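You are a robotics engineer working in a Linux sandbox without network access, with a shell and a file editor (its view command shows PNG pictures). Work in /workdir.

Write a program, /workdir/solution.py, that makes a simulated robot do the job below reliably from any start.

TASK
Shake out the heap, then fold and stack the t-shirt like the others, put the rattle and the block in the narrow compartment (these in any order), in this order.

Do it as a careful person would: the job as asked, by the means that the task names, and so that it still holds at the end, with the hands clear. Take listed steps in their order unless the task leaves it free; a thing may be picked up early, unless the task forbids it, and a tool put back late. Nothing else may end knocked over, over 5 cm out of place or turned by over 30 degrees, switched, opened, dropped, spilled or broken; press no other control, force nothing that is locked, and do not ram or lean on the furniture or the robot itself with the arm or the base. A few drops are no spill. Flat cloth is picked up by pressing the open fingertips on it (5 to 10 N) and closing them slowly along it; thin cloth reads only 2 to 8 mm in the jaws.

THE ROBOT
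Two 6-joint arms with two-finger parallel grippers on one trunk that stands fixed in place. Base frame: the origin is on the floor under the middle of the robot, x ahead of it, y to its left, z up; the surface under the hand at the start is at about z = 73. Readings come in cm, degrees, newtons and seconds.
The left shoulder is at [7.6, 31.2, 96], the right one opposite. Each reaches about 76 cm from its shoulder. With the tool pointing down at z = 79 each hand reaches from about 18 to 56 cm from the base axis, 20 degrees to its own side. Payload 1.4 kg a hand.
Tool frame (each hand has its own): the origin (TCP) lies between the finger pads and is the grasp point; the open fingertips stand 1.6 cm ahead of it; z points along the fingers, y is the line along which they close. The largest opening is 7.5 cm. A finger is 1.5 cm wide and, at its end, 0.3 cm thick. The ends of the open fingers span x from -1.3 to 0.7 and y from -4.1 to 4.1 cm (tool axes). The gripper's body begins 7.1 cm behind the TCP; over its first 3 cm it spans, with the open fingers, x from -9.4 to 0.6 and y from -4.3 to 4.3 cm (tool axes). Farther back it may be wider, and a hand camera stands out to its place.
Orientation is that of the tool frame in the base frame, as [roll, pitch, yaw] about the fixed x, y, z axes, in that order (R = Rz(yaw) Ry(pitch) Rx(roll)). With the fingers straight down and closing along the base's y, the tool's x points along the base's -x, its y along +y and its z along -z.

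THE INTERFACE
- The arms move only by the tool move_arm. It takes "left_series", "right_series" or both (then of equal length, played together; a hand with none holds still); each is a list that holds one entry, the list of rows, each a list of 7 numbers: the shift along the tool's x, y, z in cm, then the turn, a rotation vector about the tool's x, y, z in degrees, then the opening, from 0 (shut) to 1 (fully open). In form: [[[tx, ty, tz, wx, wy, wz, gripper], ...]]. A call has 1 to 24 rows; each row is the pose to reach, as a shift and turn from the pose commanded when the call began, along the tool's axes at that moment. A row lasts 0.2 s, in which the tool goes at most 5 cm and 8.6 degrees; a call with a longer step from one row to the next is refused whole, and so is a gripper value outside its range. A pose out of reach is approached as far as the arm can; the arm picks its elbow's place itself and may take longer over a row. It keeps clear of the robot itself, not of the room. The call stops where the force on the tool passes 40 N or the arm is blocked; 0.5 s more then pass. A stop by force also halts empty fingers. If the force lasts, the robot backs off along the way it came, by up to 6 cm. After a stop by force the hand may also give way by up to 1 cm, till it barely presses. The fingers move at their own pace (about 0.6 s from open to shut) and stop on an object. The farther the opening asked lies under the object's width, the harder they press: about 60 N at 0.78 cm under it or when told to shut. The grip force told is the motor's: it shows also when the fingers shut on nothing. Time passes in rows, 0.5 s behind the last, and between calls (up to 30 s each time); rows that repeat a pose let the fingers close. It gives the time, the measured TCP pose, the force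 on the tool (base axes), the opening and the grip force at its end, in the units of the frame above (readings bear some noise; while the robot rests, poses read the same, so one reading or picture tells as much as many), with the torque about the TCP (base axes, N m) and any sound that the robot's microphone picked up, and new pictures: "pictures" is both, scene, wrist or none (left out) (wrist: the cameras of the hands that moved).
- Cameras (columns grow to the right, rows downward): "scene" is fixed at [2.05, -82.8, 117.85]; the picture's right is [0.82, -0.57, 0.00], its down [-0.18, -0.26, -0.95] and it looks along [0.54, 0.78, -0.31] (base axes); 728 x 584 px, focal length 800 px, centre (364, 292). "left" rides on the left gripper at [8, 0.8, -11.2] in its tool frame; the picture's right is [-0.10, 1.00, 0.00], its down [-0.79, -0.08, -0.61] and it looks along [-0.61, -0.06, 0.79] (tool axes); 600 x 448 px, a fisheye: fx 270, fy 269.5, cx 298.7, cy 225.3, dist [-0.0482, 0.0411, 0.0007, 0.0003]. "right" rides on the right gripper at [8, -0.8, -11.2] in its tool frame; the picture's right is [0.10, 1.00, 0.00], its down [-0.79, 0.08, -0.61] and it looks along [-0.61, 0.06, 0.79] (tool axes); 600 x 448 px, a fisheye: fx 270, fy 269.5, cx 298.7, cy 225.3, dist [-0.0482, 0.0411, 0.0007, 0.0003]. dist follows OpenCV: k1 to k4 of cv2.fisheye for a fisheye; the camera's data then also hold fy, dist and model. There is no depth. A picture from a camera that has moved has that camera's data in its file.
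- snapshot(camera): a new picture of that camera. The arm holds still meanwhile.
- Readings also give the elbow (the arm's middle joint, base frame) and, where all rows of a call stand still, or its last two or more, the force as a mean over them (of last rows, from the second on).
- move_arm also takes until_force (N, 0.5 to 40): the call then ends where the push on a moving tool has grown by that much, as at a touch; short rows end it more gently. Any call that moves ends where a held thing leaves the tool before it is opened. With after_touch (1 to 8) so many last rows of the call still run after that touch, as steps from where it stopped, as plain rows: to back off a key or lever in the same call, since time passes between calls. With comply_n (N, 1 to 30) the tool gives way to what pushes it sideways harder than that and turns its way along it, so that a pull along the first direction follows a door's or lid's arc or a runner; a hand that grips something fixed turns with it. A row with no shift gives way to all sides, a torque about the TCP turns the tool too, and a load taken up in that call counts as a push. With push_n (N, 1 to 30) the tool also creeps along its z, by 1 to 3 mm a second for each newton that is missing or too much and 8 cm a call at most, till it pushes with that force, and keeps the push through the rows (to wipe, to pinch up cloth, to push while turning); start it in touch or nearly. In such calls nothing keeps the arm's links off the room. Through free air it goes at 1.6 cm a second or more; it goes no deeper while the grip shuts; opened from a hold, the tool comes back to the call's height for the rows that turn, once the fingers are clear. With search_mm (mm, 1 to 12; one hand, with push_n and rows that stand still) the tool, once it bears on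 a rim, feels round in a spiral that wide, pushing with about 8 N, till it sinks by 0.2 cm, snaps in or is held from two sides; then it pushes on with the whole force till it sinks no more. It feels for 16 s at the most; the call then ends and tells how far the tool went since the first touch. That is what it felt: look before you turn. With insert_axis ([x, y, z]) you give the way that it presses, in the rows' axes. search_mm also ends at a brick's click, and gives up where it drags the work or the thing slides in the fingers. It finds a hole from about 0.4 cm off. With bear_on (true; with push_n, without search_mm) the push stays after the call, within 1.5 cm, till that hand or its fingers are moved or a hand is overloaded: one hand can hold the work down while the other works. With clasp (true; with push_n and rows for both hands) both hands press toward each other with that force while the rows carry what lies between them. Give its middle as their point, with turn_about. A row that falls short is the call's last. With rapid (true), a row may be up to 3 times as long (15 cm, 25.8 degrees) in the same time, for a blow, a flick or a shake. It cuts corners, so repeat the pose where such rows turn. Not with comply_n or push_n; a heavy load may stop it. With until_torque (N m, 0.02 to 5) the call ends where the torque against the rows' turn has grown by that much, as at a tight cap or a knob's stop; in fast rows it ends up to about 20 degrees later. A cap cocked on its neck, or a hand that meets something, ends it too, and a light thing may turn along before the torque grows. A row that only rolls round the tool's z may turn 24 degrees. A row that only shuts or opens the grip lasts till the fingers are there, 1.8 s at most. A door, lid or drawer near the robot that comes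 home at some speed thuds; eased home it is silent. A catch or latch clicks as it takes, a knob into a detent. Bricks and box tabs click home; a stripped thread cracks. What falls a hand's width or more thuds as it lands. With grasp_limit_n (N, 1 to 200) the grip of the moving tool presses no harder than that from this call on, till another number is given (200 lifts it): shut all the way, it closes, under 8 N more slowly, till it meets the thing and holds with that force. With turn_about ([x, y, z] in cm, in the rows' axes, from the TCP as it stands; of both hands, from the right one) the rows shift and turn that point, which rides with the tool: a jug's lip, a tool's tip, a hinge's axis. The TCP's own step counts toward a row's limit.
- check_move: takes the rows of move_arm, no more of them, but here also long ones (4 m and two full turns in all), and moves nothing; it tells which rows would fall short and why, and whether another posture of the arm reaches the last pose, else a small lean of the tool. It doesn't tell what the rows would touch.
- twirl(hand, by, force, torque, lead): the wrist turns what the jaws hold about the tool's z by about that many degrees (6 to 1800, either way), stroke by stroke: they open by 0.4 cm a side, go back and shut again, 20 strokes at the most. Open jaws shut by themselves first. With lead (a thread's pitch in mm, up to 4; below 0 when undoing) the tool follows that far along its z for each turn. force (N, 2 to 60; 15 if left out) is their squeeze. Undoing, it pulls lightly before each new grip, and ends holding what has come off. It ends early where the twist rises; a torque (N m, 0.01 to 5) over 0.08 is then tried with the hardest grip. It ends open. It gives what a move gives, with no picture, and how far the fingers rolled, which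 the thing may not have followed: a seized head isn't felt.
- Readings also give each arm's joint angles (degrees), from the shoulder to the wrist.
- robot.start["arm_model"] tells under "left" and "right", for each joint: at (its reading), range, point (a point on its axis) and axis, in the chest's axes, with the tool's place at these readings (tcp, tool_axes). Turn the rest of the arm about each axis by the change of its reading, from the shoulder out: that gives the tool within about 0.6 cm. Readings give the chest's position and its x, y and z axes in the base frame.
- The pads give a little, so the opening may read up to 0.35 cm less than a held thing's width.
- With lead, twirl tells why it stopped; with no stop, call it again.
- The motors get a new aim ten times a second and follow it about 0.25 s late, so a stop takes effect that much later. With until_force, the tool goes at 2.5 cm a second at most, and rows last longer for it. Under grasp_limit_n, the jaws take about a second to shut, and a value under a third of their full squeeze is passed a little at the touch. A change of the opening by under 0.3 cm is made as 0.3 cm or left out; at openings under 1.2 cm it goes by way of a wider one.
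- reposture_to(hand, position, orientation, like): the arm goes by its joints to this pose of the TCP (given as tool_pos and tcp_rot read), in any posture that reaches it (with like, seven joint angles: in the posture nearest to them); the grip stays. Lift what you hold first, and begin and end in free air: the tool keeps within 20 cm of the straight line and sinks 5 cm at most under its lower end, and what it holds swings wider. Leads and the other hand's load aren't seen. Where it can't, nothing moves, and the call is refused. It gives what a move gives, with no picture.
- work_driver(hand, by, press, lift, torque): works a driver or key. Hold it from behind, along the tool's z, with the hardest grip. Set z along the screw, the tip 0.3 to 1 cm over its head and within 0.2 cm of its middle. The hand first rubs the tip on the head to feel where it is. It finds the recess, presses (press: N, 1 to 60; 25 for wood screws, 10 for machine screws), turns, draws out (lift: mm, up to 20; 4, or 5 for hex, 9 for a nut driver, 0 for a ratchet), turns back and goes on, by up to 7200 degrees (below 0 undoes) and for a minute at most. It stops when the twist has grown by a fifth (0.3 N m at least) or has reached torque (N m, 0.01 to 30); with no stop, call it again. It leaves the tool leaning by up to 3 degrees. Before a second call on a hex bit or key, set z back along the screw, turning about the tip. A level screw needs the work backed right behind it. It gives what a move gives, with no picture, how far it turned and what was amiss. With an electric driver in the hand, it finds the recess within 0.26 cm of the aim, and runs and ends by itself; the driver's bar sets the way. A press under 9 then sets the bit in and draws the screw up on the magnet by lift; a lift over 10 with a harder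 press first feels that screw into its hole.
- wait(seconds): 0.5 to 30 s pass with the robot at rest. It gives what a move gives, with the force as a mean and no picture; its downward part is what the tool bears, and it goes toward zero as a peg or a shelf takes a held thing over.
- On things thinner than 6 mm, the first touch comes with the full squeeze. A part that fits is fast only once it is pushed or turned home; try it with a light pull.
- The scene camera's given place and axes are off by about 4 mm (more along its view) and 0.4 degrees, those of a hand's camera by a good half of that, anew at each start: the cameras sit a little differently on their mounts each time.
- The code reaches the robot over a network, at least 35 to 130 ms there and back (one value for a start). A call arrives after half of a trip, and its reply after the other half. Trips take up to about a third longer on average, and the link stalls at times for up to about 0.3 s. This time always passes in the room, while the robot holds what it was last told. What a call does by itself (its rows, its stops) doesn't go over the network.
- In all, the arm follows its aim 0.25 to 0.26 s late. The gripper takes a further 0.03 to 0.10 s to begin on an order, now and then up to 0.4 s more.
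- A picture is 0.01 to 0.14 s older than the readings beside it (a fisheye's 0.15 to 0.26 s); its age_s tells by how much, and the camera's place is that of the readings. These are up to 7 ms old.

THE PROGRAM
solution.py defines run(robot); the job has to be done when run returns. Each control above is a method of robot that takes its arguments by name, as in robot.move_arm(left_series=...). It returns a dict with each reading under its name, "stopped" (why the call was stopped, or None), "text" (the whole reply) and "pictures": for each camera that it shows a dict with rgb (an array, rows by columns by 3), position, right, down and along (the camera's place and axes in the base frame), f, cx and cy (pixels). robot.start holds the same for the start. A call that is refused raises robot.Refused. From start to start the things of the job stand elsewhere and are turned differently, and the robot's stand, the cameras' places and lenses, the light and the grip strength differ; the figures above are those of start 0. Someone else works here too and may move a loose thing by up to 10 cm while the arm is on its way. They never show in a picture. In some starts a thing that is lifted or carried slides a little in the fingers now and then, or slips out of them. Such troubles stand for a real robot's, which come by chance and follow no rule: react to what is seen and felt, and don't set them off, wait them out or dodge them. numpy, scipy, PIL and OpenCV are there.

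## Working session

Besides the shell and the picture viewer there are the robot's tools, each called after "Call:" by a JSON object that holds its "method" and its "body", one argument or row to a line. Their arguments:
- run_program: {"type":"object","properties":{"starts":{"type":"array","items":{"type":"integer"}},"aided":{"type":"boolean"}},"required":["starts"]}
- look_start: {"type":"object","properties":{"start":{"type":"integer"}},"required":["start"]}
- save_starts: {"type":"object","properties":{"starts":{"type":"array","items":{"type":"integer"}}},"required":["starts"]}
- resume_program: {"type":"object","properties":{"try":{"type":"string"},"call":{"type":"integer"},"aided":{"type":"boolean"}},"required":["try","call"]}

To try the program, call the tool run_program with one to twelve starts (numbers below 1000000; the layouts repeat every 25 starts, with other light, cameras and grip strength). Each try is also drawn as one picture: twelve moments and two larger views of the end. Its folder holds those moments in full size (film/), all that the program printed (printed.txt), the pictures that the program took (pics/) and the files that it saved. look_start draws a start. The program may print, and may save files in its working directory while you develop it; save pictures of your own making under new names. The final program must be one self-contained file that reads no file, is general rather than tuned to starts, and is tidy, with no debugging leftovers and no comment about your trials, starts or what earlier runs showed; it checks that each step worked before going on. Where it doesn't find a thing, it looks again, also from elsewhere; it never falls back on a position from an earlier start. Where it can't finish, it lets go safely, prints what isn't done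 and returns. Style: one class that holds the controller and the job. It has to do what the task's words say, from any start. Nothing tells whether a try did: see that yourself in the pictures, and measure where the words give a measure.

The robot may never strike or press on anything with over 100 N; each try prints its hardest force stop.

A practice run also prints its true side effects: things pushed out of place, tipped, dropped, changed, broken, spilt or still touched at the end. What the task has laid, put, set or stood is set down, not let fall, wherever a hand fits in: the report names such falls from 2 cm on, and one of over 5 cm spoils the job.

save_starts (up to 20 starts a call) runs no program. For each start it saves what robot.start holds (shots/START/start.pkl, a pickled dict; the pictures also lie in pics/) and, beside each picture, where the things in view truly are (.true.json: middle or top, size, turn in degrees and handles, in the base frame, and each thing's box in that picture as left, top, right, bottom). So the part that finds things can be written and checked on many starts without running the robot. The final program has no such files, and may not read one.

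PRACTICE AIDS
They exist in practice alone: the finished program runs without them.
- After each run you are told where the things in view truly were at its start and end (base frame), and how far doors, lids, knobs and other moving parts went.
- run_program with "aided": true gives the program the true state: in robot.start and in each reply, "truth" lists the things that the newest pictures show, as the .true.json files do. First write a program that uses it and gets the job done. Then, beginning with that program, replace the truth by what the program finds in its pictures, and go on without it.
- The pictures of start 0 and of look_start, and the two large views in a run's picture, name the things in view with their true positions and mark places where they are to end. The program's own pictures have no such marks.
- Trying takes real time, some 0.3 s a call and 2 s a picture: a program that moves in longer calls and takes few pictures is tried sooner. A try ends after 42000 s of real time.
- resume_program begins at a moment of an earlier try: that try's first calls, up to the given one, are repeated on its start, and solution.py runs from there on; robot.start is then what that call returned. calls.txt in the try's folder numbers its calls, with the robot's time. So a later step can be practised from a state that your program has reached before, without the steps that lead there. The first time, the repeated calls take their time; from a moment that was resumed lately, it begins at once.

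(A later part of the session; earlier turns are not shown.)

```bash
cd /workdir; ls; ls dev; wc -l dev/base.py dev/vis.py dev/lib.py dev/e13.py solution.py; cat dev/base.py
```

```text
dev
pics
runs
shots
solution.py
start0
base.py
base_old.py
calib.py
cam.py
data.py
dry.py
e1.py
e10.py
e11.py
e12.py
e13.py
e2.py
e3.py
e4.py
e5.py
e6.py
e7.py
e8.py
e9.py
heap.py
k1.py
lay.py
lib.py
multi.py
pick.py
seg.py
seq.py
show.py
t1.py
t2.py
tab.py
tops.py
vis.py
  259 dev/base.py
   48 dev/vis.py
  109 dev/lib.py
   66 dev/e13.py
  482 solution.py
  964 total
import time, pickle, os, builtins, traceback
def print(*a, **k):
    if os.environ.get("DRY"): return builtins.print(*a, **k)
    with open("dbg.txt", "a") as f: builtins.print(*a, file=f, **k)
START = int(os.environ.get("DRY") or (os.getcwd().split("start") + ["0"])[1].split("_")[0].split("/")[0])
import cv2
import numpy as np
from scipy.spatial.transform import Rotation as Rot
np.set_printoptions(suppress=True, precision=1, linewidth=200, legacy="1.25")

HANDS = ("left", "right")
SIDE = {"left": 1.0, "right": -1.0}
OTHER = {"left": "right", "right": "left"}
DOWN = np.diag([-1.0, 1.0, -1.0])
Z = np.array([0, 0, 1.0])
TABLE = 73.0
def rz(a): return Rot.from_euler("z", a, degrees=True).as_matrix()
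def ry(a): return Rot.from_euler("y", a, degrees=True).as_matrix()
def rx(a): return Rot.from_euler("x", a, degrees=True).as_matrix()
def about(axis, a): return Rot.from_rotvec(unit(axis) * a, degrees=True).as_matrix()
def tool(yaw=0.0, lean=0.0, spin=0.0): return rz(yaw) @ ry(-lean) @ rz(spin) @ DOWN
def ang(v): return np.degrees(np.arctan2(v[1], v[0]))
def unit(v): return np.array(v) / np.linalg.norm(v)
def flat(v): return np.array([v[0], v[1], 0.0])
def at(v, z): return np.array([v[0], v[1], z], float)
def way(a): return rz(a)[:, 0]
def wrap(a): return (a + 180) % 360 - 180

Q_LO = np.array([-145.0, -85, 5, -85, -84, -115]); Q_HI = np.array([145.0, 115, 170, 85, 84, 115])
WRIST = np.array([-4.4, 0, -16.63])
def root(h): return np.array([6.0, 30.0 * SIDE[h], 96.0])
def heading(h, p): return ang(np.asarray(p) - root(h))
def fk(h, q):
    A = rz(q[0]); p = root(h) + A @ [2.0, 0, 0]
    A = A @ ry(q[1]); p = p + A @ [0, 0, 26.4]
    A = A @ ry(q[2] - 90); p = p + A @ [24.5, 0, 6.0]
    A = A @ ry(q[3] - 90); p = p + A @ [0, 0, -7.4]
    R = A @ rx(q[4]) @ rz(q[5]) @ DOWN
    return p - R @ WRIST, R
def ik(h, p, R):
    """Vectorised over R (n,3,3): joint angles and whether they are allowed."""
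    w = p + R @ WRIST - root(h)
    yaw = np.arctan2(w[:, 1], w[:, 0]); c, s = np.cos(yaw)[:, None], np.sin(yaw)[:, None]
    M = R @ DOWN; out, side, up = c * M[:, 0] + s * M[:, 1], c * M[:, 1] - s * M[:, 0], M[:, 2]
    pitch = np.arctan2(out[:, 2], up[:, 2]); roll = np.arcsin(np.clip(-side[:, 2], -1, 1)); spin = np.arctan2(side[:, 0], side[:, 1])
    r = np.hypot(w[:, 0], w[:, 1]) - 2 + 7.4 * np.sin(pitch); z = w[:, 2] + 7.4 * np.cos(pitch)
    a, b = 26.4, np.hypot(24.5, 6.0)
    c = (r * r + z * z - a * a - b * b) / (2 * a * b); bend = np.arccos(np.clip(c, -1, 1))
    q2 = np.arctan2(r, z) - np.arctan2(b * np.sin(bend), a + b * np.cos(bend)); q3 = bend + np.arctan2(6.0, 24.5)
    q = np.degrees(np.stack([yaw, q2, q3, pitch - q2 - q3 + np.pi, roll, spin], 1)); q[:, 3] = wrap(q[:, 3])
    return q, (np.abs(c) < 0.975) & np.all((q >= Q_LO) & (q <= Q_HI), 1) & (np.hypot(w[:, 0], w[:, 1]) > 11)
BALLS = np.array([[-8.4, 2.5, -7.3, 1.3], [-8.4, -2.5, -7.3, 1.3], [-4.4, 3.2, -9, 2.2], [-4.4, -3.2, -9, 2.2], [-4.4, 0, -12.5, 3.2], [-4.4, 0, -17, 3.5], [8.5, 0, -11.8, 1.5]])
def balls(h, p, R, q):
    yaw, q2, pitch = np.radians(q[:, 0]), np.radians(q[:, 1]), np.radians(q[:, 1] + q[:, 2] + q[:, 3] - 180)
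    out = np.stack([np.cos(yaw), np.sin(yaw), 0 * yaw], 1); sp, cp = np.sin(pitch)[:, None], np.cos(pitch)[:, None]
    wrist = p + R @ WRIST; joint = wrist + 7.4 * (sp * out + cp * Z); motor = wrist + 5.3 * (cp * out - sp * Z)
    elbow = root(h) + out * (2 + 26.4 * np.sin(q2)[:, None]) + 26.4 * np.cos(q2)[:, None] * Z
    C = np.concatenate([(np.atleast_2d(p)[:, :, None] + R @ BALLS[:, :3].T).transpose(0, 2, 1), np.stack([motor, joint, (2 * joint + elbow) / 3, (joint + 2 * elbow) / 3, elbow], 1)], 1)
    return C, np.r_[BALLS[:, 3], 3.7, 4.5, 5, 5, 5]
TRIES = np.array([[s, r, -l] for l in range(-30, 121, 5) for r in range(-45, 46, 15) for s in range(-90, 91, 10)], float)
TRIES = Rot.from_euler("zxy", TRIES, degrees=True).as_matrix()

class Base:
    def __init__(self, robot):
        self.robot = robot
        self.now = robot.start
        self.cmd = {h: self.pose(h) for h in HANDS}
        self.grip = {h: self.now[h + "_grip_width"] / 7.5 if self.now[h + "_grip_force"] < 5 else 0.0 for h in HANDS}
        self.grip = {h: min(1.0, g) for h, g in self.grip.items()}
        self.log = []; self.t0 = time.time()
        self.wall = (np.array([1.0, 0, 0]), 200.0)
        self.boxes = []
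        self.rec("start", self.now)

    def rec(self, tag, r):
        self.log.append(dict(tag=tag, r=r, cmd=dict(self.cmd), t=time.time() - self.t0))
        print(len(self.log) - 1, tag, "wall %.1f" % (time.time() - self.t0), "clock", r.get("clock"), "stop", r.get("stopped"))

    def save(self): pickle.dump(self.log, open("log.pkl", "wb"))

    def pose(self, h):
        return (np.array(self.now[h + "_tool_pos"], float), Rot.from_euler("xyz", self.now[h + "_tcp_rot"], degrees=True).as_matrix())

    def room(self, h, p, R):
        q, ok = ik(h, p, R); C, r = balls(h, p, R, q)
        beam = np.linalg.norm(np.maximum(np.abs(C - [4, 0, 83]) - [12, 43, 3], 0), axis=2)
        gap = np.minimum(np.minimum(self.wall[1] - 1.5 - C @ self.wall[0], beam - 2), C[..., 2] - TABLE - .5) - r
        for c, A, half in self.boxes: gap = np.minimum(gap, np.linalg.norm(np.maximum(np.abs((C - c) @ A) - half, 0), axis=2) - r)
        return q, np.where(ok, gap.min(1), -99)

    def play(self, paths, tag="move", **kw):
        fine = {h: [] for h in paths}; last = {h: self.cmd[h] for h in paths}
        for row in zip(*paths.values()):
            turns = {h: Rot.from_matrix(R @ last[h][1].T).as_rotvec() for h, (p, R, g) in zip(paths, row)}
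            m = 1 if kw.get("rapid") else 1 + int(max(max(np.linalg.norm(p - last[h][0]) / 4.95, np.linalg.norm(turns[h]) / .149) for h, (p, R, g) in zip(paths, row)))
            for h, (p, R, g) in zip(paths, row):
                fine[h] += [(last[h][0] + (p - last[h][0]) * t, Rot.from_rotvec(turns[h] * t).as_matrix() @ last[h][1], g) for t in np.arange(1, m + 1) / m]; last[h] = (p, R)
        paths = fine; n = len(next(iter(paths.values())))
        pics = kw.pop("pictures", None)
        for a in range(0, n, 24):
            args = dict(kw)
            for h, path in paths.items():
                p0, R0 = self.cmd[h]
                args[h + "_series"] = [[[*map(float, R0.T @ (p - p0)), *map(float, Rot.from_matrix(R0.T @ R).as_rotvec(degrees=True)), float(g)] for p, R, g in path[a:a + 24]]]
            if pics and a + 24 >= n: args["pictures"] = pics
            self.now = self.robot.move_arm(**args)
            for h, path in paths.items():
                p, R, g = path[a:a + 24][-1]
                self.cmd[h] = (p, R); self.grip[h] = g
                if self.now["stopped"] or any("out of reach" in k for k in self.now): self.cmd[h] = self.pose(h)
            known = ("_tool_pos", "_tcp_rot", "force", "torque", "_grip_width", "joint angles", "_elbow", "chest", "joints allow", "stopped", "text", "clock", "truth", "pictures", "stops so far")
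            self.rec(tag, self.now)
            for k, v in self.now.items():
                if not any(x in k for x in known): print("   !!", k, v)
            for h in paths:
                p, R = self.pose(h)
                print("   ", h, p, "err", p - self.cmd[h][0], Rot.from_matrix(R @ self.cmd[h][1].T).as_rotvec(degrees=True), "F", self.now[h + "_force"], "w", self.now[h + "_grip_width"], self.now[h + "_grip_force"], ik(h, p, R[None])[0][0].round())
            if self.now["stopped"] or self.short(): break
        return self.now

    def short(self): return any("out of reach" in k for k in self.now)

    def joints(self, h):
        p, R = self.cmd[h]
        return np.clip(ik(h, p, R[None])[0][0], Q_LO, Q_HI)

    def postures(self, h, way):
        """Joint angles along (position, wanted orientation) points: near what is wanted, smooth and clear of the room."""
        last, total, trail = self.joints(h)[None], np.zeros(1), []
        for i, (p, R) in enumerate(way):
            A = rz(heading(h, p)); Rs = A @ TRIES @ (A.T @ R)
            q, gap = self.room(h, p, Rs)
            off = 3 - np.einsum("nij,ij->n", Rs, R)
            cost = off + np.minimum(gap, 0) ** 2 * 100
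            if i == len(way) - 1: cost += 20 * off + 20 * (off > 1e-6)
            best = np.argsort(cost)[:250]
            if gap[best[0]] < -.5: print("   IK/room", h, p, gap[best[0]])
            q = q[best]; moves = total[None] + 4 * (np.radians(q[:, None] - last[None]) ** 2).sum(2)
            trail.append((q, moves.argmin(1))); last, total = q, moves.min(1) + cost[best]
        k, out = total.argmin(), []
        for q, before in reversed(trail): out.append(q[k]); k = before[k]
        return out[::-1]

    def drive(self, Q, grip=None, step=4.5, hold=0, turn=8.0, **kw):
        paths = {h: [] for h in Q}; Q = {h: [self.joints(h)] + list(Q[h]) for h in Q}
        G = {h: self.grip[h] if grip is None else grip[h] if isinstance(grip, dict) else grip for h in Q}
        m = len(next(iter(Q.values())))
        ts = np.linspace(0, m - 1, (m - 1) * 12 + 1)
        def poses(h, ts): return [fk(h, [np.interp(t, range(m), c) for c in np.array(Q[h]).T]) for t in ts]
        need = 1e-6
        for h in Q:
            P = poses(h, ts); P[0] = self.cmd[h]
            need = np.maximum(need, [max(np.linalg.norm(a[0] - b[0]) / step, np.degrees(Rot.from_matrix(a[1] @ b[1].T).magnitude()) / turn) for a, b in zip(P, P[1:])])
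        s = np.r_[0, np.cumsum(need)]; ts = np.interp(np.linspace(0, s[-1], int(np.ceil(s[-1])) + 1)[1:], s, ts)
        for h in Q:
            paths[h] = [(p, R, G[h]) for p, R in poses(h, ts)]; paths[h] += paths[h][-1:] * hold
        self.play(paths, **kw)
        if self.short() and turn > 3:
            k = sum(np.abs(np.array(Q[h]) - self.joints(h)).sum(1) for h in Q).argmin()
            return self.drive({h: Q[h][min(k + 1, m - 1):] for h in Q}, grip, step * .6, hold, turn * .6, **kw)
        return self.now

    def trace(self, ways, tag="trace", **kw):
        """ways: list of {hand: (p, R wanted)}; straight lines between."""
        dense = {h: [] for h in ways[0]}; last = {h: self.cmd[h] for h in dense}
        for way in ways:
            n = max(int(np.ceil(max(np.linalg.norm(way[h][0] - last[h][0]) / 7, np.degrees(Rot.from_matrix(way[h][1] @ last[h][1].T).magnitude()) / 25, .1))) for h in way)
            for h, (p, R) in way.items():
                p0, R0 = last[h]; w = Rot.from_matrix(R @ R0.T).as_rotvec()
                dense[h] += [(p0 + (p - p0) * t, Rot.from_rotvec(w * t).as_matrix() @ R0) for t in np.arange(1, n + 1) / n]; last[h] = (np.array(p), R)
        return self.drive({h: self.postures(h, dense[h]) for h in dense}, tag=tag, **kw)

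    def swing(self, goals, tag="swing", **kw):
        return self.drive({h: self.postures(h, [goals[h]]) for h in goals}, tag=tag, **kw)

    def shift(self, D, step=4.0, hold=0, grip=None, tag="shift", **kw):
        n = max(1, *[int(np.ceil(np.linalg.norm(d) / step)) for d in D.values()])
        return self.play({h: [(self.cmd[h][0] + d * min(k / n, 1), self.cmd[h][1], self.grip[h] if grip is None else grip) for k in range(1, n + hold + 1)] for h, d in D.items()}, tag=tag, **kw)

    def jaws(self, hands, g, **kw): return self.shift({h: 0 * Z for h in hands}, grip=g, tag="jaws", **kw)

    def snap(self, cam, tag="snap"):
        r = self.robot.snapshot(camera=cam); self.rec(tag, r); return r

    def thing(self, name, key=lambda t: 0):
        for e in reversed(self.log):
            T = [t for t in (e["r"].get("truth") or []) if name in t["name"]]
            if T: return max(T, key=key)
    def shirt(self): return self.thing("green")
    def show(self):
        s = self.shirt(); print("    shirt", s["own_corners"], "neck", s["neck"], "open", s["lies_open"], "top", s["top_z"], s["corners"])

    def stance(self, h, p, across, lean=10, slack=25, low=-30, high=42, sides=(90, -90)):
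        """Orientation with level jaws closing along the azimuth `across` that reaches p."""
        G = np.array([(across + s + d, l, abs(d)) for s in sides for d in range(-slack, slack + 1, 5) for l in range(low, high + 1, 2)], float)
        Rs = Rot.from_euler("yz", np.c_[-G[:, 1], G[:, 0]], degrees=True).as_matrix() @ DOWN
        p = at(p, TABLE + .2) - Rs @ [-0.3, 0, 1.6]
        (q, a), (_, b) = self.room(h, p, Rs), self.room(h, p + 6 * Z, Rs)
        gap = np.where(ik(h, p - 2 * Z, Rs)[1], np.minimum(a, b), -99)
        cost = np.abs(G[:, 1] - lean) + 3 * G[:, 2] + .1 * np.abs(q[:, 5]) - 100 * np.minimum(gap, 0)
        k = cost.argmin()
        if gap[k] < 0: print("   IK/room stance", h, p[k], gap[k])
        return Rs[k]

    def pinch(self, P, R, G, pictures=None, force=8.0, up=6):
        """P: where the fingertips meet the table."""
        T = {h: at(P[h], TABLE + .2) - R[h] @ [-0.3, 0, 1.6] for h in P}
        self.swing({h: (T[h] + up * Z, R[h]) if h in P else self.park(h) for h in HANDS}, grip=G, tag="above")
        deep = {h: min(2.2, force / 12 * (np.linalg.norm(flat(T[h] - root(h))) / 33) ** 1.6) for h in P}
        R = {h: self.cmd[h][1] for h in P}
        self.play({h: [(T[h] + z * Z, R[h], self.grip[h]) for z in (up / 2, 1.5, .8, .4, 0, -.4, -deep[h] * .7, -deep[h])] for h in P}, pictures=pictures, tag="down")
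        self.jaws(P, 0, pictures=pictures)

    def shake(self, hands, d, n=2):
        self.play({h: [(self.cmd[h][0] + d * k, self.cmd[h][1], 0) for k in [1, -1] * n + [0]] for h in hands}, rapid=True, tag="shake")

    def pair(self, c, z, w, phi, R):
        return {h: (at(c, z) + rz(phi) @ [0, SIDE[h] * w / 2, 0], R[h]) for h in HANDS}

    def park(self, h): return root(h) + rz(SIDE[h] * 25) @ [22, 0, 8], tool(SIDE[h] * 25, 20)

    def gap(self): return np.linalg.norm(self.pose("left")[0] - self.pose("right")[0])

    def eye(self, h, eye, target):
        for dz in range(0, -24, -2):
            e = eye + dz * Z; d = np.array(target) - e
            R = tool(ang(d), np.degrees(np.arctan2(np.hypot(d[0], d[1]), -d[2]))) @ ry(8); p = e - R @ [8, 0, -11.2]
            if self.room(h, p, R[None])[1][0] > 0: break
        return p, R

    def view(self, c, hands=HANDS, pictures="wrist", y=27, x=26):
        self.swing({h: self.eye(h, np.array([x, SIDE[h] * y + c[1], 118.0]), at(c, TABLE)) for h in hands}, grip=1.0, hold=1, pictures=pictures, tag="view"); self.show()

    def viewpoint(self, h, points):
        """A pose from which the hand's camera has all the points in free view, as steeply and closely as it can."""
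        points = np.array(points, float); c = (points.max(0) + points.min(0)) / 2
        back = unit(flat(root(h) - c)); eye_t = np.array([8, .8 * SIDE[h], -11.2])
        axes = np.array([[-.1 * SIDE[h], 1, 0], [-.79, -.08 * SIDE[h], -.61], [-.61, -.06 * SIDE[h], .79]])
        G = np.array([(d, z, a, r) for d in range(-16, 41, 8) for z in range(20, 57, 4) for a in (-24, -12, 0, 12, 24) for r in range(-120, 121, 15)], float)
        eyes = c + G[:, :1] * back + G[:, 1:2] * Z
        Rs = rz(ang(-back)) @ Rot.from_euler("xzy", np.c_[G[:, 2], G[:, 3], -np.degrees(np.arctan2(G[:, 0], G[:, 1]))], degrees=True).as_matrix() @ DOWN @ ry(16)
        ps = eyes - Rs @ eye_t
        q, gap = self.room(h, ps, Rs)
        v = (points[None] - eyes[:, None]) @ Rs @ axes.T
        off = np.hypot(v[..., 0], v[..., 1]); k = 270 * np.arctan2(off, v[..., 2]) / off
        x, y = np.abs(k * v[..., 0]), k * v[..., 1]
        spare = np.minimum(np.minimum(y + 220, 285 - np.hypot(x, y)), np.minimum(10 + .7 * x, 70) - y).min(1)
        cost = np.maximum(18 - spare, 0) + 30 * np.abs(G[:, 0]) / G[:, 1] + .3 * G[:, 1] + .1 * np.abs(G[:, 2]) + .04 * np.abs(q - self.joints(h)).max(1) + 1e3 * (gap < 1)
        k = cost.argmin(); print("    viewpoint", h, G[k], "spare", spare[k].round(), "cost", cost[k].round())
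        return ps[k], Rs[k]

    def survey(self, h, points, pictures="wrist"):
        self.swing({h: self.viewpoint(h, points), OTHER[h]: self.park(OTHER[h])}, grip={h: 0.0, OTHER[h]: self.grip[OTHER[h]]}, hold=1, pictures=pictures, tag="view"); self.show()

def run(robot):
    b = Base(robot)
    try: job(b)
    except Exception: print(traceback.format_exc()); builtins.print("EXC", traceback.format_exc()[-200:])
    finally: b.save()
```

```bash
cd /workdir; cat dev/vis.py dev/lib.py dev/e13.py
```

```text
PX = 5.0
ORIGIN = np.array([-20.0, -100.0])
GRID = (np.stack(np.meshgrid(np.arange(600), np.arange(900), indexing="ij"), -1) / PX + ORIGIN).astype(np.float32)
def project(pic, X):
    v = (X - np.float32(pic["position"])) @ np.float32([pic["right"], pic["down"], pic["along"]]).T
    off = np.hypot(v[..., 0], v[..., 1]) + 1e-6; t = np.arctan2(off, v[..., 2]); k = pic["dist"]; t2 = t * t
    d = t * (1 + t2 * (k[0] + t2 * (k[1] + t2 * (k[2] + t2 * k[3])))) / off
    return np.stack([pic["cx"] + pic["f"] * d * v[..., 0], pic["cy"] + pic["fy"] * d * v[..., 1]], -1).astype(np.float32)
def points(mask): return np.c_[GRID[mask > 0], np.zeros(np.count_nonzero(mask))]
def disc(r): return cv2.getStructuringElement(cv2.MORPH_ELLIPSE, (2 * r + 1,) * 2)
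def commonest(v, lo, hi):
    n, edges = np.histogram(v, 60, (lo, hi)); k = np.convolve(n, np.hanning(9), "same").argmax()
    return (edges[k] + edges[k + 1]) / 2
def free_view(pic, p, R, width):
    free = np.zeros(pic["rgb"].shape[:2], np.uint8); cv2.circle(free, (299, 225), 292, 1, -1); free[296:, 100:500] = 0
    for s in (1, -1):
        X = [[x, s * (width / 2 + y), z] for xs, ys, z in (((-1.5, .9), (-.3, .7), 1.9), ((-9.6, .8), (-.3, 3), -7.1)) for x in xs for y in ys]
        cv2.fillConvexPoly(free, cv2.convexHull(project(pic, p + np.array(X) @ R.T).astype(np.int32)), 0)
    return free
def see(now, h, z=73.5, level=None):
    pic = now["pictures"][h]; p = np.array(now[h + "_tool_pos"]); R = Rot.from_euler("xyz", now[h + "_tcp_rot"], degrees=True).as_matrix()
    free = free_view(pic, p, R, now[h + "_grip_width"])
    L = np.log(cv2.GaussianBlur(pic["rgb"].astype(np.float32), (0, 0), 1.0) + 6)
    red, blue = L[..., 0] - L[..., 1], L[..., 2] - L[..., 1]; green = -.62 * red - .38 * blue
    lit = (free > 0) & (L[..., 1] > np.percentile(L[..., 1][free > 0], 90) - .9)
    g0 = commonest(green[lit], -.15, .075) if level is None else commonest(green[lit], level - .07, level + .06)
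    grey = lit & (np.abs(green - g0) < .02); r0, b0 = np.median(red[grey]), np.median(blue[grey])
    uv = project(pic, np.dstack([GRID, np.full(GRID.shape[:2], z, np.float32)]))
    lay = lambda a: cv2.remap(a.astype(np.float32), uv, None, cv2.INTER_LINEAR)
    seen = lay(free) > .99
    cloth = seen & (lay(green - g0) > .07) & (lay(red - r0) < -.02) & (lay(blue - b0) < .2)
    cloth = cv2.morphologyEx(cloth.astype(np.uint8), cv2.MORPH_OPEN, disc(1))
    C = cv2.findContours(cloth, cv2.RETR_EXTERNAL, cv2.CHAIN_APPROX_NONE)[0]; cloth[:] = 0
    if C:
        most = max(map(cv2.contourArea, C))
        cv2.drawContours(cloth, [c for c in C if cv2.contourArea(c) > .15 * most], -1, 1, -1)
    return dict(cloth=cloth, seen=seen, level=g0, rgb=cv2.remap(pic["rgb"], uv, None, cv2.INTER_LINEAR), base=(g0, r0, b0))
def slip(before, after, p, reach=4.0, span=9.0):
    """How far the outline round p lies, in the view `after`, from where the view `before` has it."""
    i, j = np.round((p[:2] - ORIGIN) * PX).astype(int); n, m = int(span * PX), int(reach * PX)
    sign = lambda v, n: np.pad((v["cloth"] * 2.0 - 1) * v["seen"], n)[i:i + 2 * n + 1, j:j + 2 * n + 1].astype(np.float32)
    bell = np.hanning(2 * n + 1); bell = np.outer(bell, bell).astype(np.float32)
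    a, b = sign(before, n) * bell, sign(after, n + m)
    wrong = (cv2.matchTemplate(np.abs(b), np.abs(a), cv2.TM_CCORR) - cv2.matchTemplate(b, a, cv2.TM_CCORR)) / 2 / PX ** 2
    d = np.stack(np.meshgrid(*[np.arange(-m, m + 1) / PX] * 2, indexing="ij"), -1)
    k = np.unravel_index((wrong + .1 * (d ** 2).sum(2)).argmin(), wrong.shape)
    return flat(d[k]), wrong[k]

DRY = os.environ.get("DRY")
def box(o, a, w, y0, y1, z=73): return [at(o + a * y + np.cross(a, Z) * x, z) for x in (-w, w) for y in (y0, y1)]
def tip(R): return R @ [-0.3, 0, 1.6]
def extreme(P, d, band=.5):
    t = P @ unit(d); c = P[t > t.max() - band].mean(0)
    return c + unit(d) * (t.max() - c @ unit(d))
def fake(o, a, half):
    e = np.cross(a, Z); half = np.array(half, float); X = [o + e * x + a * y for x, y in np.r_[half, half[::-1] * [-1, 1]]]
    m = np.zeros(GRID.shape[:2], np.uint8); cv2.fillPoly(m, [((np.array(X)[:, :2] - ORIGIN) * PX)[:, ::-1].astype(np.int32)], 1)
    return dict(cloth=m, seen=m >= 0)
def survey(b, h, o, a, w, y0, y1, half, z=73.5):
    b.survey(h, box(o, a, w, y0, y1))
    return fake(o, a, half) if DRY else see(b.now, h, z)

def pinch(b, P, R, G, ref, z=73.5, force=8.0, up=6, pictures=None):
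    T = {h: at(P[h], TABLE + .2) - tip(R[h]) for h in P}
    b.swing({h: (T[h] + up * Z, R[h]) if h in P else b.park(h) for h in HANDS if h in P or np.linalg.norm(b.cmd[h][0] - b.park(h)[0]) > 2}, grip=G, hold=1, pictures="wrist", tag="above")
    D = {}
    for h in P:
        d, wrong = (0 * Z, 0) if DRY else slip(ref, see(b.now, h, z), P[h]); print("    slip", h, d, round(wrong, 1))
        D[h] = d; T[h] = T[h] + d
    deep = {h: min(2.2, force / 12 * (np.linalg.norm(flat(T[h] - root(h))) / 33) ** 1.6) for h in P}
    R = {h: b.cmd[h][1] for h in P}
    b.play({h: [(T[h] + z * Z - D[h] * (z > 2) * .4, R[h], b.grip[h]) for z in (up * .6, 1.5, .8, .4, 0, -.4, -deep[h] * .7, -deep[h])] for h in P}, pictures=pictures, tag="down")
    b.jaws(P, 0, pictures=pictures)
    if min(b.now[h + "_grip_width"] for h in P) < .08: raise Exception("missed")
    return D

def open_by_cuffs(b, y0, x0, upper=0):
    s = b.shirt(); c = flat(s["centre"]); a = ang(np.array(s["neck"]) - c) + 23
    s3 = c + rz(a) @ [-7.2 + 2.4 * upper, 6.8 + 2.8 * upper, 75]; s2 = c + rz(a) @ [4.0, -9.3, 75]
    b.pinch(dict(left=s3, right=s2), dict(left=b.stance("left", s3, a + 130, 0), right=tool(a + 85, 30)), dict(left=.45, right=.6), force=5, up=7)
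    R = dict(left=tool(10, 10), right=tool(60, 10)); H = dict(left=tool(-20, 65, 30), right=tool(5, 65, 55))
    P = lambda x, z, w, R=R: b.pair([x0 + x, y0], z, w, 0, R)
    b.trace([P(0, 95, 26), P(0, 110, 38, H), P(0, 110, 45.5 + upper, H)]); w = b.gap()
    b.shake(HANDS, way(0) * 4)
    b.trace([P(22.5, 102, w), P(18, 92, w), P(4, 78.5, w), P(-5, 75.4, w)], step=3.5)
    b.jaws(HANDS, .5)
    b.trace([P(-5, 78, w + 3), P(-5, 86, w + 4)])

def arc(b, moves, height, tilt, back=(2.5, 1), turn=0, opening=.3):
    """moves: hand -> where the fingertips go."""
    start = {h: (at(b.cmd[h][0] + tip(b.cmd[h][1]), 73.5), b.cmd[h][1]) for h in moves}; ways = []
    u = unit(flat(sum(moves[h] - start[h][0] for h in moves)))
    for t in np.linspace(0, np.pi, 9)[1:]:
        ways.append({})
        for h, (p0, R) in start.items():
            Rt = about(np.cross(Z, u), tilt * t / np.pi) @ rz(turn * t / np.pi) @ R
            ways[-1][h] = (p0 + (moves[h] - p0) * (1 - np.cos(t)) / 2 + (height[h] if isinstance(height, dict) else height) * np.sin(t) * Z - tip(Rt), Rt)
    b.trace(ways, step=2.8, pictures="wrist")
    b.jaws(moves, opening)
    b.trace([{h: (b.cmd[h][0] + u * x + z * Z, b.cmd[h][1]) for h in moves} for x, z in (back, (back[0] + 2, 4), (back[0] + 2, 9))], step=3); b.show()

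def fold(b, h, V, m, t, c, height, tilt, g=.5, z1=75.0, sweep=2.5, z=73.5, turn=0):
    """m: the cloth point under the inner fingertip; it travels to t. c: inward normal of the edge."""
    p0 = at(m - c * g * 3.75, 75)
    D = pinch(b, {h: p0}, {h: b.stance(h, p0, ang(c), slack=30)}, g, V, z)
    arc(b, {h: at(t + D[h], z1)}, height, tilt, (sweep, 1), turn)

FLAT = [(14.6, 0), (14.7, 22.7), (20, 22.8), (22, 30.3), (4.8, 38.5)]
def frame(X, o, a, upto=19):
    for _ in range(2):
        e = np.cross(a, Z); x, y = (X - o) @ e, (X - o) @ a; y0 = np.percentile(y[np.abs(x) < 8], .7)
        ys = y0 + np.arange(3.0, upto); mid = [(x[np.abs(y - v) < .5].max() + x[np.abs(y - v) < .5].min()) / 2 for v in ys]
        k, c = np.polyfit(ys - y0, mid, 1); o, a = o + a * y0 + e * c, unit(a + e * k)
    return o, a, np.cross(a, Z)


def clear(b):
    B = [balls(h, b.cmd[h][0], b.cmd[h][1][None], b.joints(h)[None]) for h in HANDS]
    return (np.linalg.norm(B[0][0][0][:, None] - B[1][0][0][None], axis=2) - B[0][1][:, None] - B[1][1][None]).min()
def look(b, post, o, a, half, z=73.5):
    b.swing({h: post if h == "right" else b.park(h) for h in HANDS if h == "right" or np.linalg.norm(b.cmd[h][0] - b.park(h)[0]) > 2}, grip=0.0, hold=1, pictures="wrist", tag="view"); b.show()
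    V = fake(o, a, half) if DRY else see(b.now, "right", z)
    return V, points(V["cloth"])
def stances(b, P, across, slack, lean=20):
    C = {}
    for h in P:
        G = np.array([(across[h] + s + d, l, abs(d)) for s in (90, -90) for d in range(-slack[h], slack[h] + 1, 10) for l in range(-30, 43, 6)], float)
        Rs = Rot.from_euler("yz", np.c_[-G[:, 1], G[:, 0]], degrees=True).as_matrix() @ DOWN
        p = at(P[h], TABLE + .2) - Rs @ [-0.3, 0, 1.6]
        (q, low), (_, high) = b.room(h, p, Rs), b.room(h, p + 6 * Z, Rs)
        gap = np.where(ik(h, p - 2 * Z, Rs)[1], np.minimum(low, high), -99)
        C[h] = (.5 * np.abs(G[:, 1] - lean) + 60 * (G[:, 2] / slack[h]) ** 2 + .1 * np.abs(q[:, 5]) - 100 * np.minimum(gap, 0), Rs, *balls(h, p, Rs, q))
    (c1, R1, B1, r), (c2, R2, B2, _) = C["left"], C["right"]
    gap = (np.linalg.norm(B1[:, None, :, None] - B2[None, :, None], axis=4) - r[:, None] - r).min((2, 3))
    cost = c1[:, None] + c2 + 30 * np.maximum(4 - gap, 0); i, j = np.unravel_index(cost.argmin(), cost.shape)
    if cost[i, j] > 200: print("   IK/room stances", cost[i, j])
    return dict(left=R1[i], right=R2[j])

def covered(V, p):
    i, j = np.round((p[:2] - ORIGIN) * PX).astype(int)
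    return V["cloth"][i - 5:i + 6, j - 5:j + 6].mean()

def brush(b, o, a, e, strokes, anchor=True, g=0.0, z=.7):
    R = dict(left=tool(-80, 42), right=tool(80, 42) if g == 0 else tool(20, 30))
    T = lambda h, x, y, z: {h: (at(o + a * y + e * x, 73.2 + z) - tip(R[h]), R[h])}
    ax = 2.8 if g == 0 else 7
    if anchor:
        b.swing({**T("left", ax, 5, 5), **T("right", -2.8, 10, 6)}, grip=dict(left=0.0, right=g)); print("    clear", clear(b))
        b.play(dict(left=[(b.cmd["left"][0] + (v - 5) * Z, b.cmd["left"][1], 0) for v in (3, 1.5, .8, .4, 0, -.4, -1.2, -2.2)]))
    else: b.swing(T("right", -2.8, 10, 6), grip=g)
    for path in strokes:
        (x, y) = path[0]
        b.trace([T("right", x, y, 5), T("right", x, y, z + .8)], step=3.5); print("    clear", clear(b))
        b.trace([T("right", x, y, z) for x, y in path] + [T("right", *path[-1], 6)], step=2.5)
    if anchor: b.shift(dict(left=8 * Z))


def slide(b, c, f, d):
    p = c + f * 9.5 + np.cross(Z, f) * 12.1; R = tool(ang(f), 8); G = lambda p, z: dict(right=(at(p, z) - tip(R), R))
    b.swing({**G(p, 82), "left": b.park("left")}, grip=.36)
    b.trace([G(p, 77), G(p, 74.2)], step=1.5); b.jaws(["right"], 0, pictures="wrist"); b.boxes = []
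    b.trace([G(p + d, 74.2)], step=2); b.jaws(["right"], .3); b.trace([G(p + d, 82)])
    b.boxes = [(at(c + d + 5 * f, 73), rz(ang(f)), np.array([17.5, 12.7, 5.5]))]

def job(b):
    k = START // 25; kind = (1, 2, 1, 2, 1, 2, 1, 2, 1, 2, 3, 3)[k]
    pile = b.thing("compartment"); f = way(pile["yaw"] + 90); c = flat(pile["top"]) - 17.8 * f
    b.boxes = [(at(c + 5 * f, 73), rz(ang(f)), np.array([17.5, 12.7, 5.5]))]
    y0, x0 = -6, 45; b.wall = (way(0), 77)
    open_by_cuffs(b, y0, x0, 1)
    o, a = flat([x0 + 21, y0]), way(180)
    post = b.viewpoint("right", box(o, a, 20, 0, 39))
    view = lambda half, z=73.5: look(b, post, o, a, half, z)
    V, X = view([(14.5, 0), (14.5, 14), (22, 17), (22, 24)]); o, a, e = frame(X, o, a, 10)
    brush(b, o, a, e, [[(-2.8, 10), (-5, 39)], [(-2, 15), (23, 35)]], z=1.05)
    V, X = view(FLAT); o, a, e = frame(X, o, a); print("frame", o, ang(a), ((X - o) @ a).max())
    for h in ("right", "left"):
        s = SIDE[h]; n = unit(s * e * .97 - a * .26); S = X[np.abs((X - o) @ a - 27) < 2]
        m = extreme(S, n, 2) - n * 2.6; x, y = s * (m - o) @ e, (m - o) @ a; print("    sleeve", x, y)
        fold(b, h, V, m, o + e * s * (19.3 - x) + a * (y - .7), -n, .7 * (x - 8), 50, z1=75.2 + .6 * (h == "left"))
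    STRIP = [(10.5, 0), (9, 36.5), (4.8, 38.5)]; V, X = view(STRIP, 74)
    for n in range(2 if DRY else 4):
        x, y = (X - o) @ e, (X - o) @ a; y = y - y.min()
        out = {h: np.percentile(SIDE[h] * x[y < 6], 99.5) for h in HANDS}; h = max(out, key=out.get); s = SIDE[h]; print("    hem", out)
        if out[h] < 9.2: break
        g = .7; yy = (3, 6)[k // 2 % 2]; edge = extreme(X[np.abs(y - yy) < .7], s * e); x1 = s * (edge - o) @ e; m = edge - s * e * 3.2
        fold(b, h, V, m, o + a * ((m - o) @ a - .5) + e * s * (4, 5, 6)[k // 4], -s * e, 3.5, 45, g=g, z1=74.6, sweep=1.5, z=74)
        V, X = view(STRIP, 74)
    y = (X - o) @ a; n = X[y > y.max() - 8].mean(0); m = X[y < y.min() + 8].mean(0); a = unit(n - m); e = np.cross(a, Z)
    m, n = m + a * ((X - m) @ a).min(), n + a * ((X - n) @ a).max(); o = m; x, y = (X - n) @ e, (X - n) @ a
    d = flat([-7, 11]); side = np.cross(Z, f); far = dict(left=tool(-60, 60), right=tool(50, 30))
    if kind == 3: slide(b, c, f, d)
    w = np.ptp(x[np.abs(y + 5) < .5]) / 2 - 2
    P = {h: n + e * SIDE[h] * w + a * (y[np.abs(x - SIDE[h] * w) < .5].max() - 1.4) for h in HANDS}
    R = stances(b, P, dict(left=ang(a), right=ang(a)), dict(left=30, right=30), 36)
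    D = pinch(b, P, R, .65, V, 74, pictures="wrist")
    def both(p, side, w, z, R): return {h: (at(p + side * SIDE[h] * w, z) - tip(R[h]), R[h]) for h in HANDS}
    def spread(): return np.linalg.norm(sum(SIDE[h] * (b.pose(h)[0] + tip(b.pose(h)[1])) for h in HANDS)) / 2
    if kind == 3:
        w = spread(); G = lambda x, z: both(c + d + f * x, side, w, z, far)
        b.trace([both(n - a * 12, e, w, 88, R), both(n - a * 22, e, w, 112, far), G(10, 115), G(8, 108), G(-4, 100), G(-11, 93), G(-7, 92), G(0, 88), G(4, 83), G(5.5, 80)], step=3, pictures="both"); out = f
    else:
        arc(b, {h: at(m + a * 3.3 + e * SIDE[h] * (w + .2) + D[h], 75.3) for h in HANDS}, 14, 0, (4, .5), opening=.4)
        slide(b, c, f, d)
        V, X = view([(9, -1), (8.5, 18)], 74.5); a, e = -a, -e
        y = X @ a; n = X[y > y.max() - 7].mean(0); m = X[y < y.min() + 7].mean(0); a = unit(n - m); e = np.cross(Z, a)
        m, n = m + a * ((X - m) @ a).min(), n + a * ((X - n) @ a).max(); L = np.linalg.norm(n - m); print("    bundle", L, np.ptp(X @ e))
        if kind == 1:
            w = np.ptp((X @ e)[np.abs((X - m) @ a - 3) < .5]) / 2 - 2.3
            P = {h: m + e * SIDE[h] * w + a * 1.2 for h in HANDS}; g = .9; r = L - 4.6
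            R = stances(b, P, dict(left=ang(a), right=ang(a)), dict(left=30, right=30), 30)
        else:
            P = {h: extreme(X, a + e * SIDE[h], 1.5) - unit(a + e * SIDE[h]) * 1.9 for h in HANDS}; g = 1.0; r = L - 5.5
            R = stances(b, P, {h: ang(a + e * SIDE[h]) for h in HANDS}, dict(left=30, right=30), 30)
        pinch(b, P, R, g, V, 74.5, up=8, pictures="wrist"); w = spread() - (0 if kind == 1 else 1.2); p = (P["left"] + P["right"]) / 2; s = 1 if kind == 1 else -1
        G = lambda x, z: both(c + d + f * x, side, w, z, far); print("    spread", w, clear(b))
        b.trace([both(p + a * s * r * (1 - np.cos(t)) * .8, e, w, 73.5 + r * np.sin(t), R) for t in np.radians([25, 55, 90])] + [both(p + a * s * r * .5, e, w, 83 + r, R), G(s * (L / 2 + 2), 82 + r)], step=3, hold=2, pictures="scene"); b.show(); print("    clear", clear(b))
        b.trace([G(s * (L / 2 - r * np.cos(t) + 2 * np.sin(t) ** 2), 79 + r * np.sin(t) * .93) for t in np.radians([85, 70, 50, 30, 15, 0])], step=2.5, pictures="both"); b.show(); out = -s * f; print("    clear", clear(b))
    b.jaws(HANDS, .45)
    b.trace([{h: (b.cmd[h][0] + out * x + z * Z + side * SIDE[h] * x * .5, b.cmd[h][1]) for h in HANDS} for x, z in ((2.5, 1), (5, 3), (5, 10))], step=3)
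    c1 = c + d; b.survey("right", box(c1, f, 15, -15, 15, 78), "both")
    slide(b, c1, f, -d); b.survey("right", box(c, f, 15, -15, 15, 78), "both")
```

```bash
cd /workdir; ls runs | tail -15; cd dev; cat base.py vis.py lib.py e13.py | diff - ../solution.py && echo same
```

```text
016_start47
016_start72
016_start97
017_start122
017_start147
017_start172
017_start197
017_start22
017_start222
017_start247
017_start272
017_start297
017_start47
017_start72
017_start97
same
```

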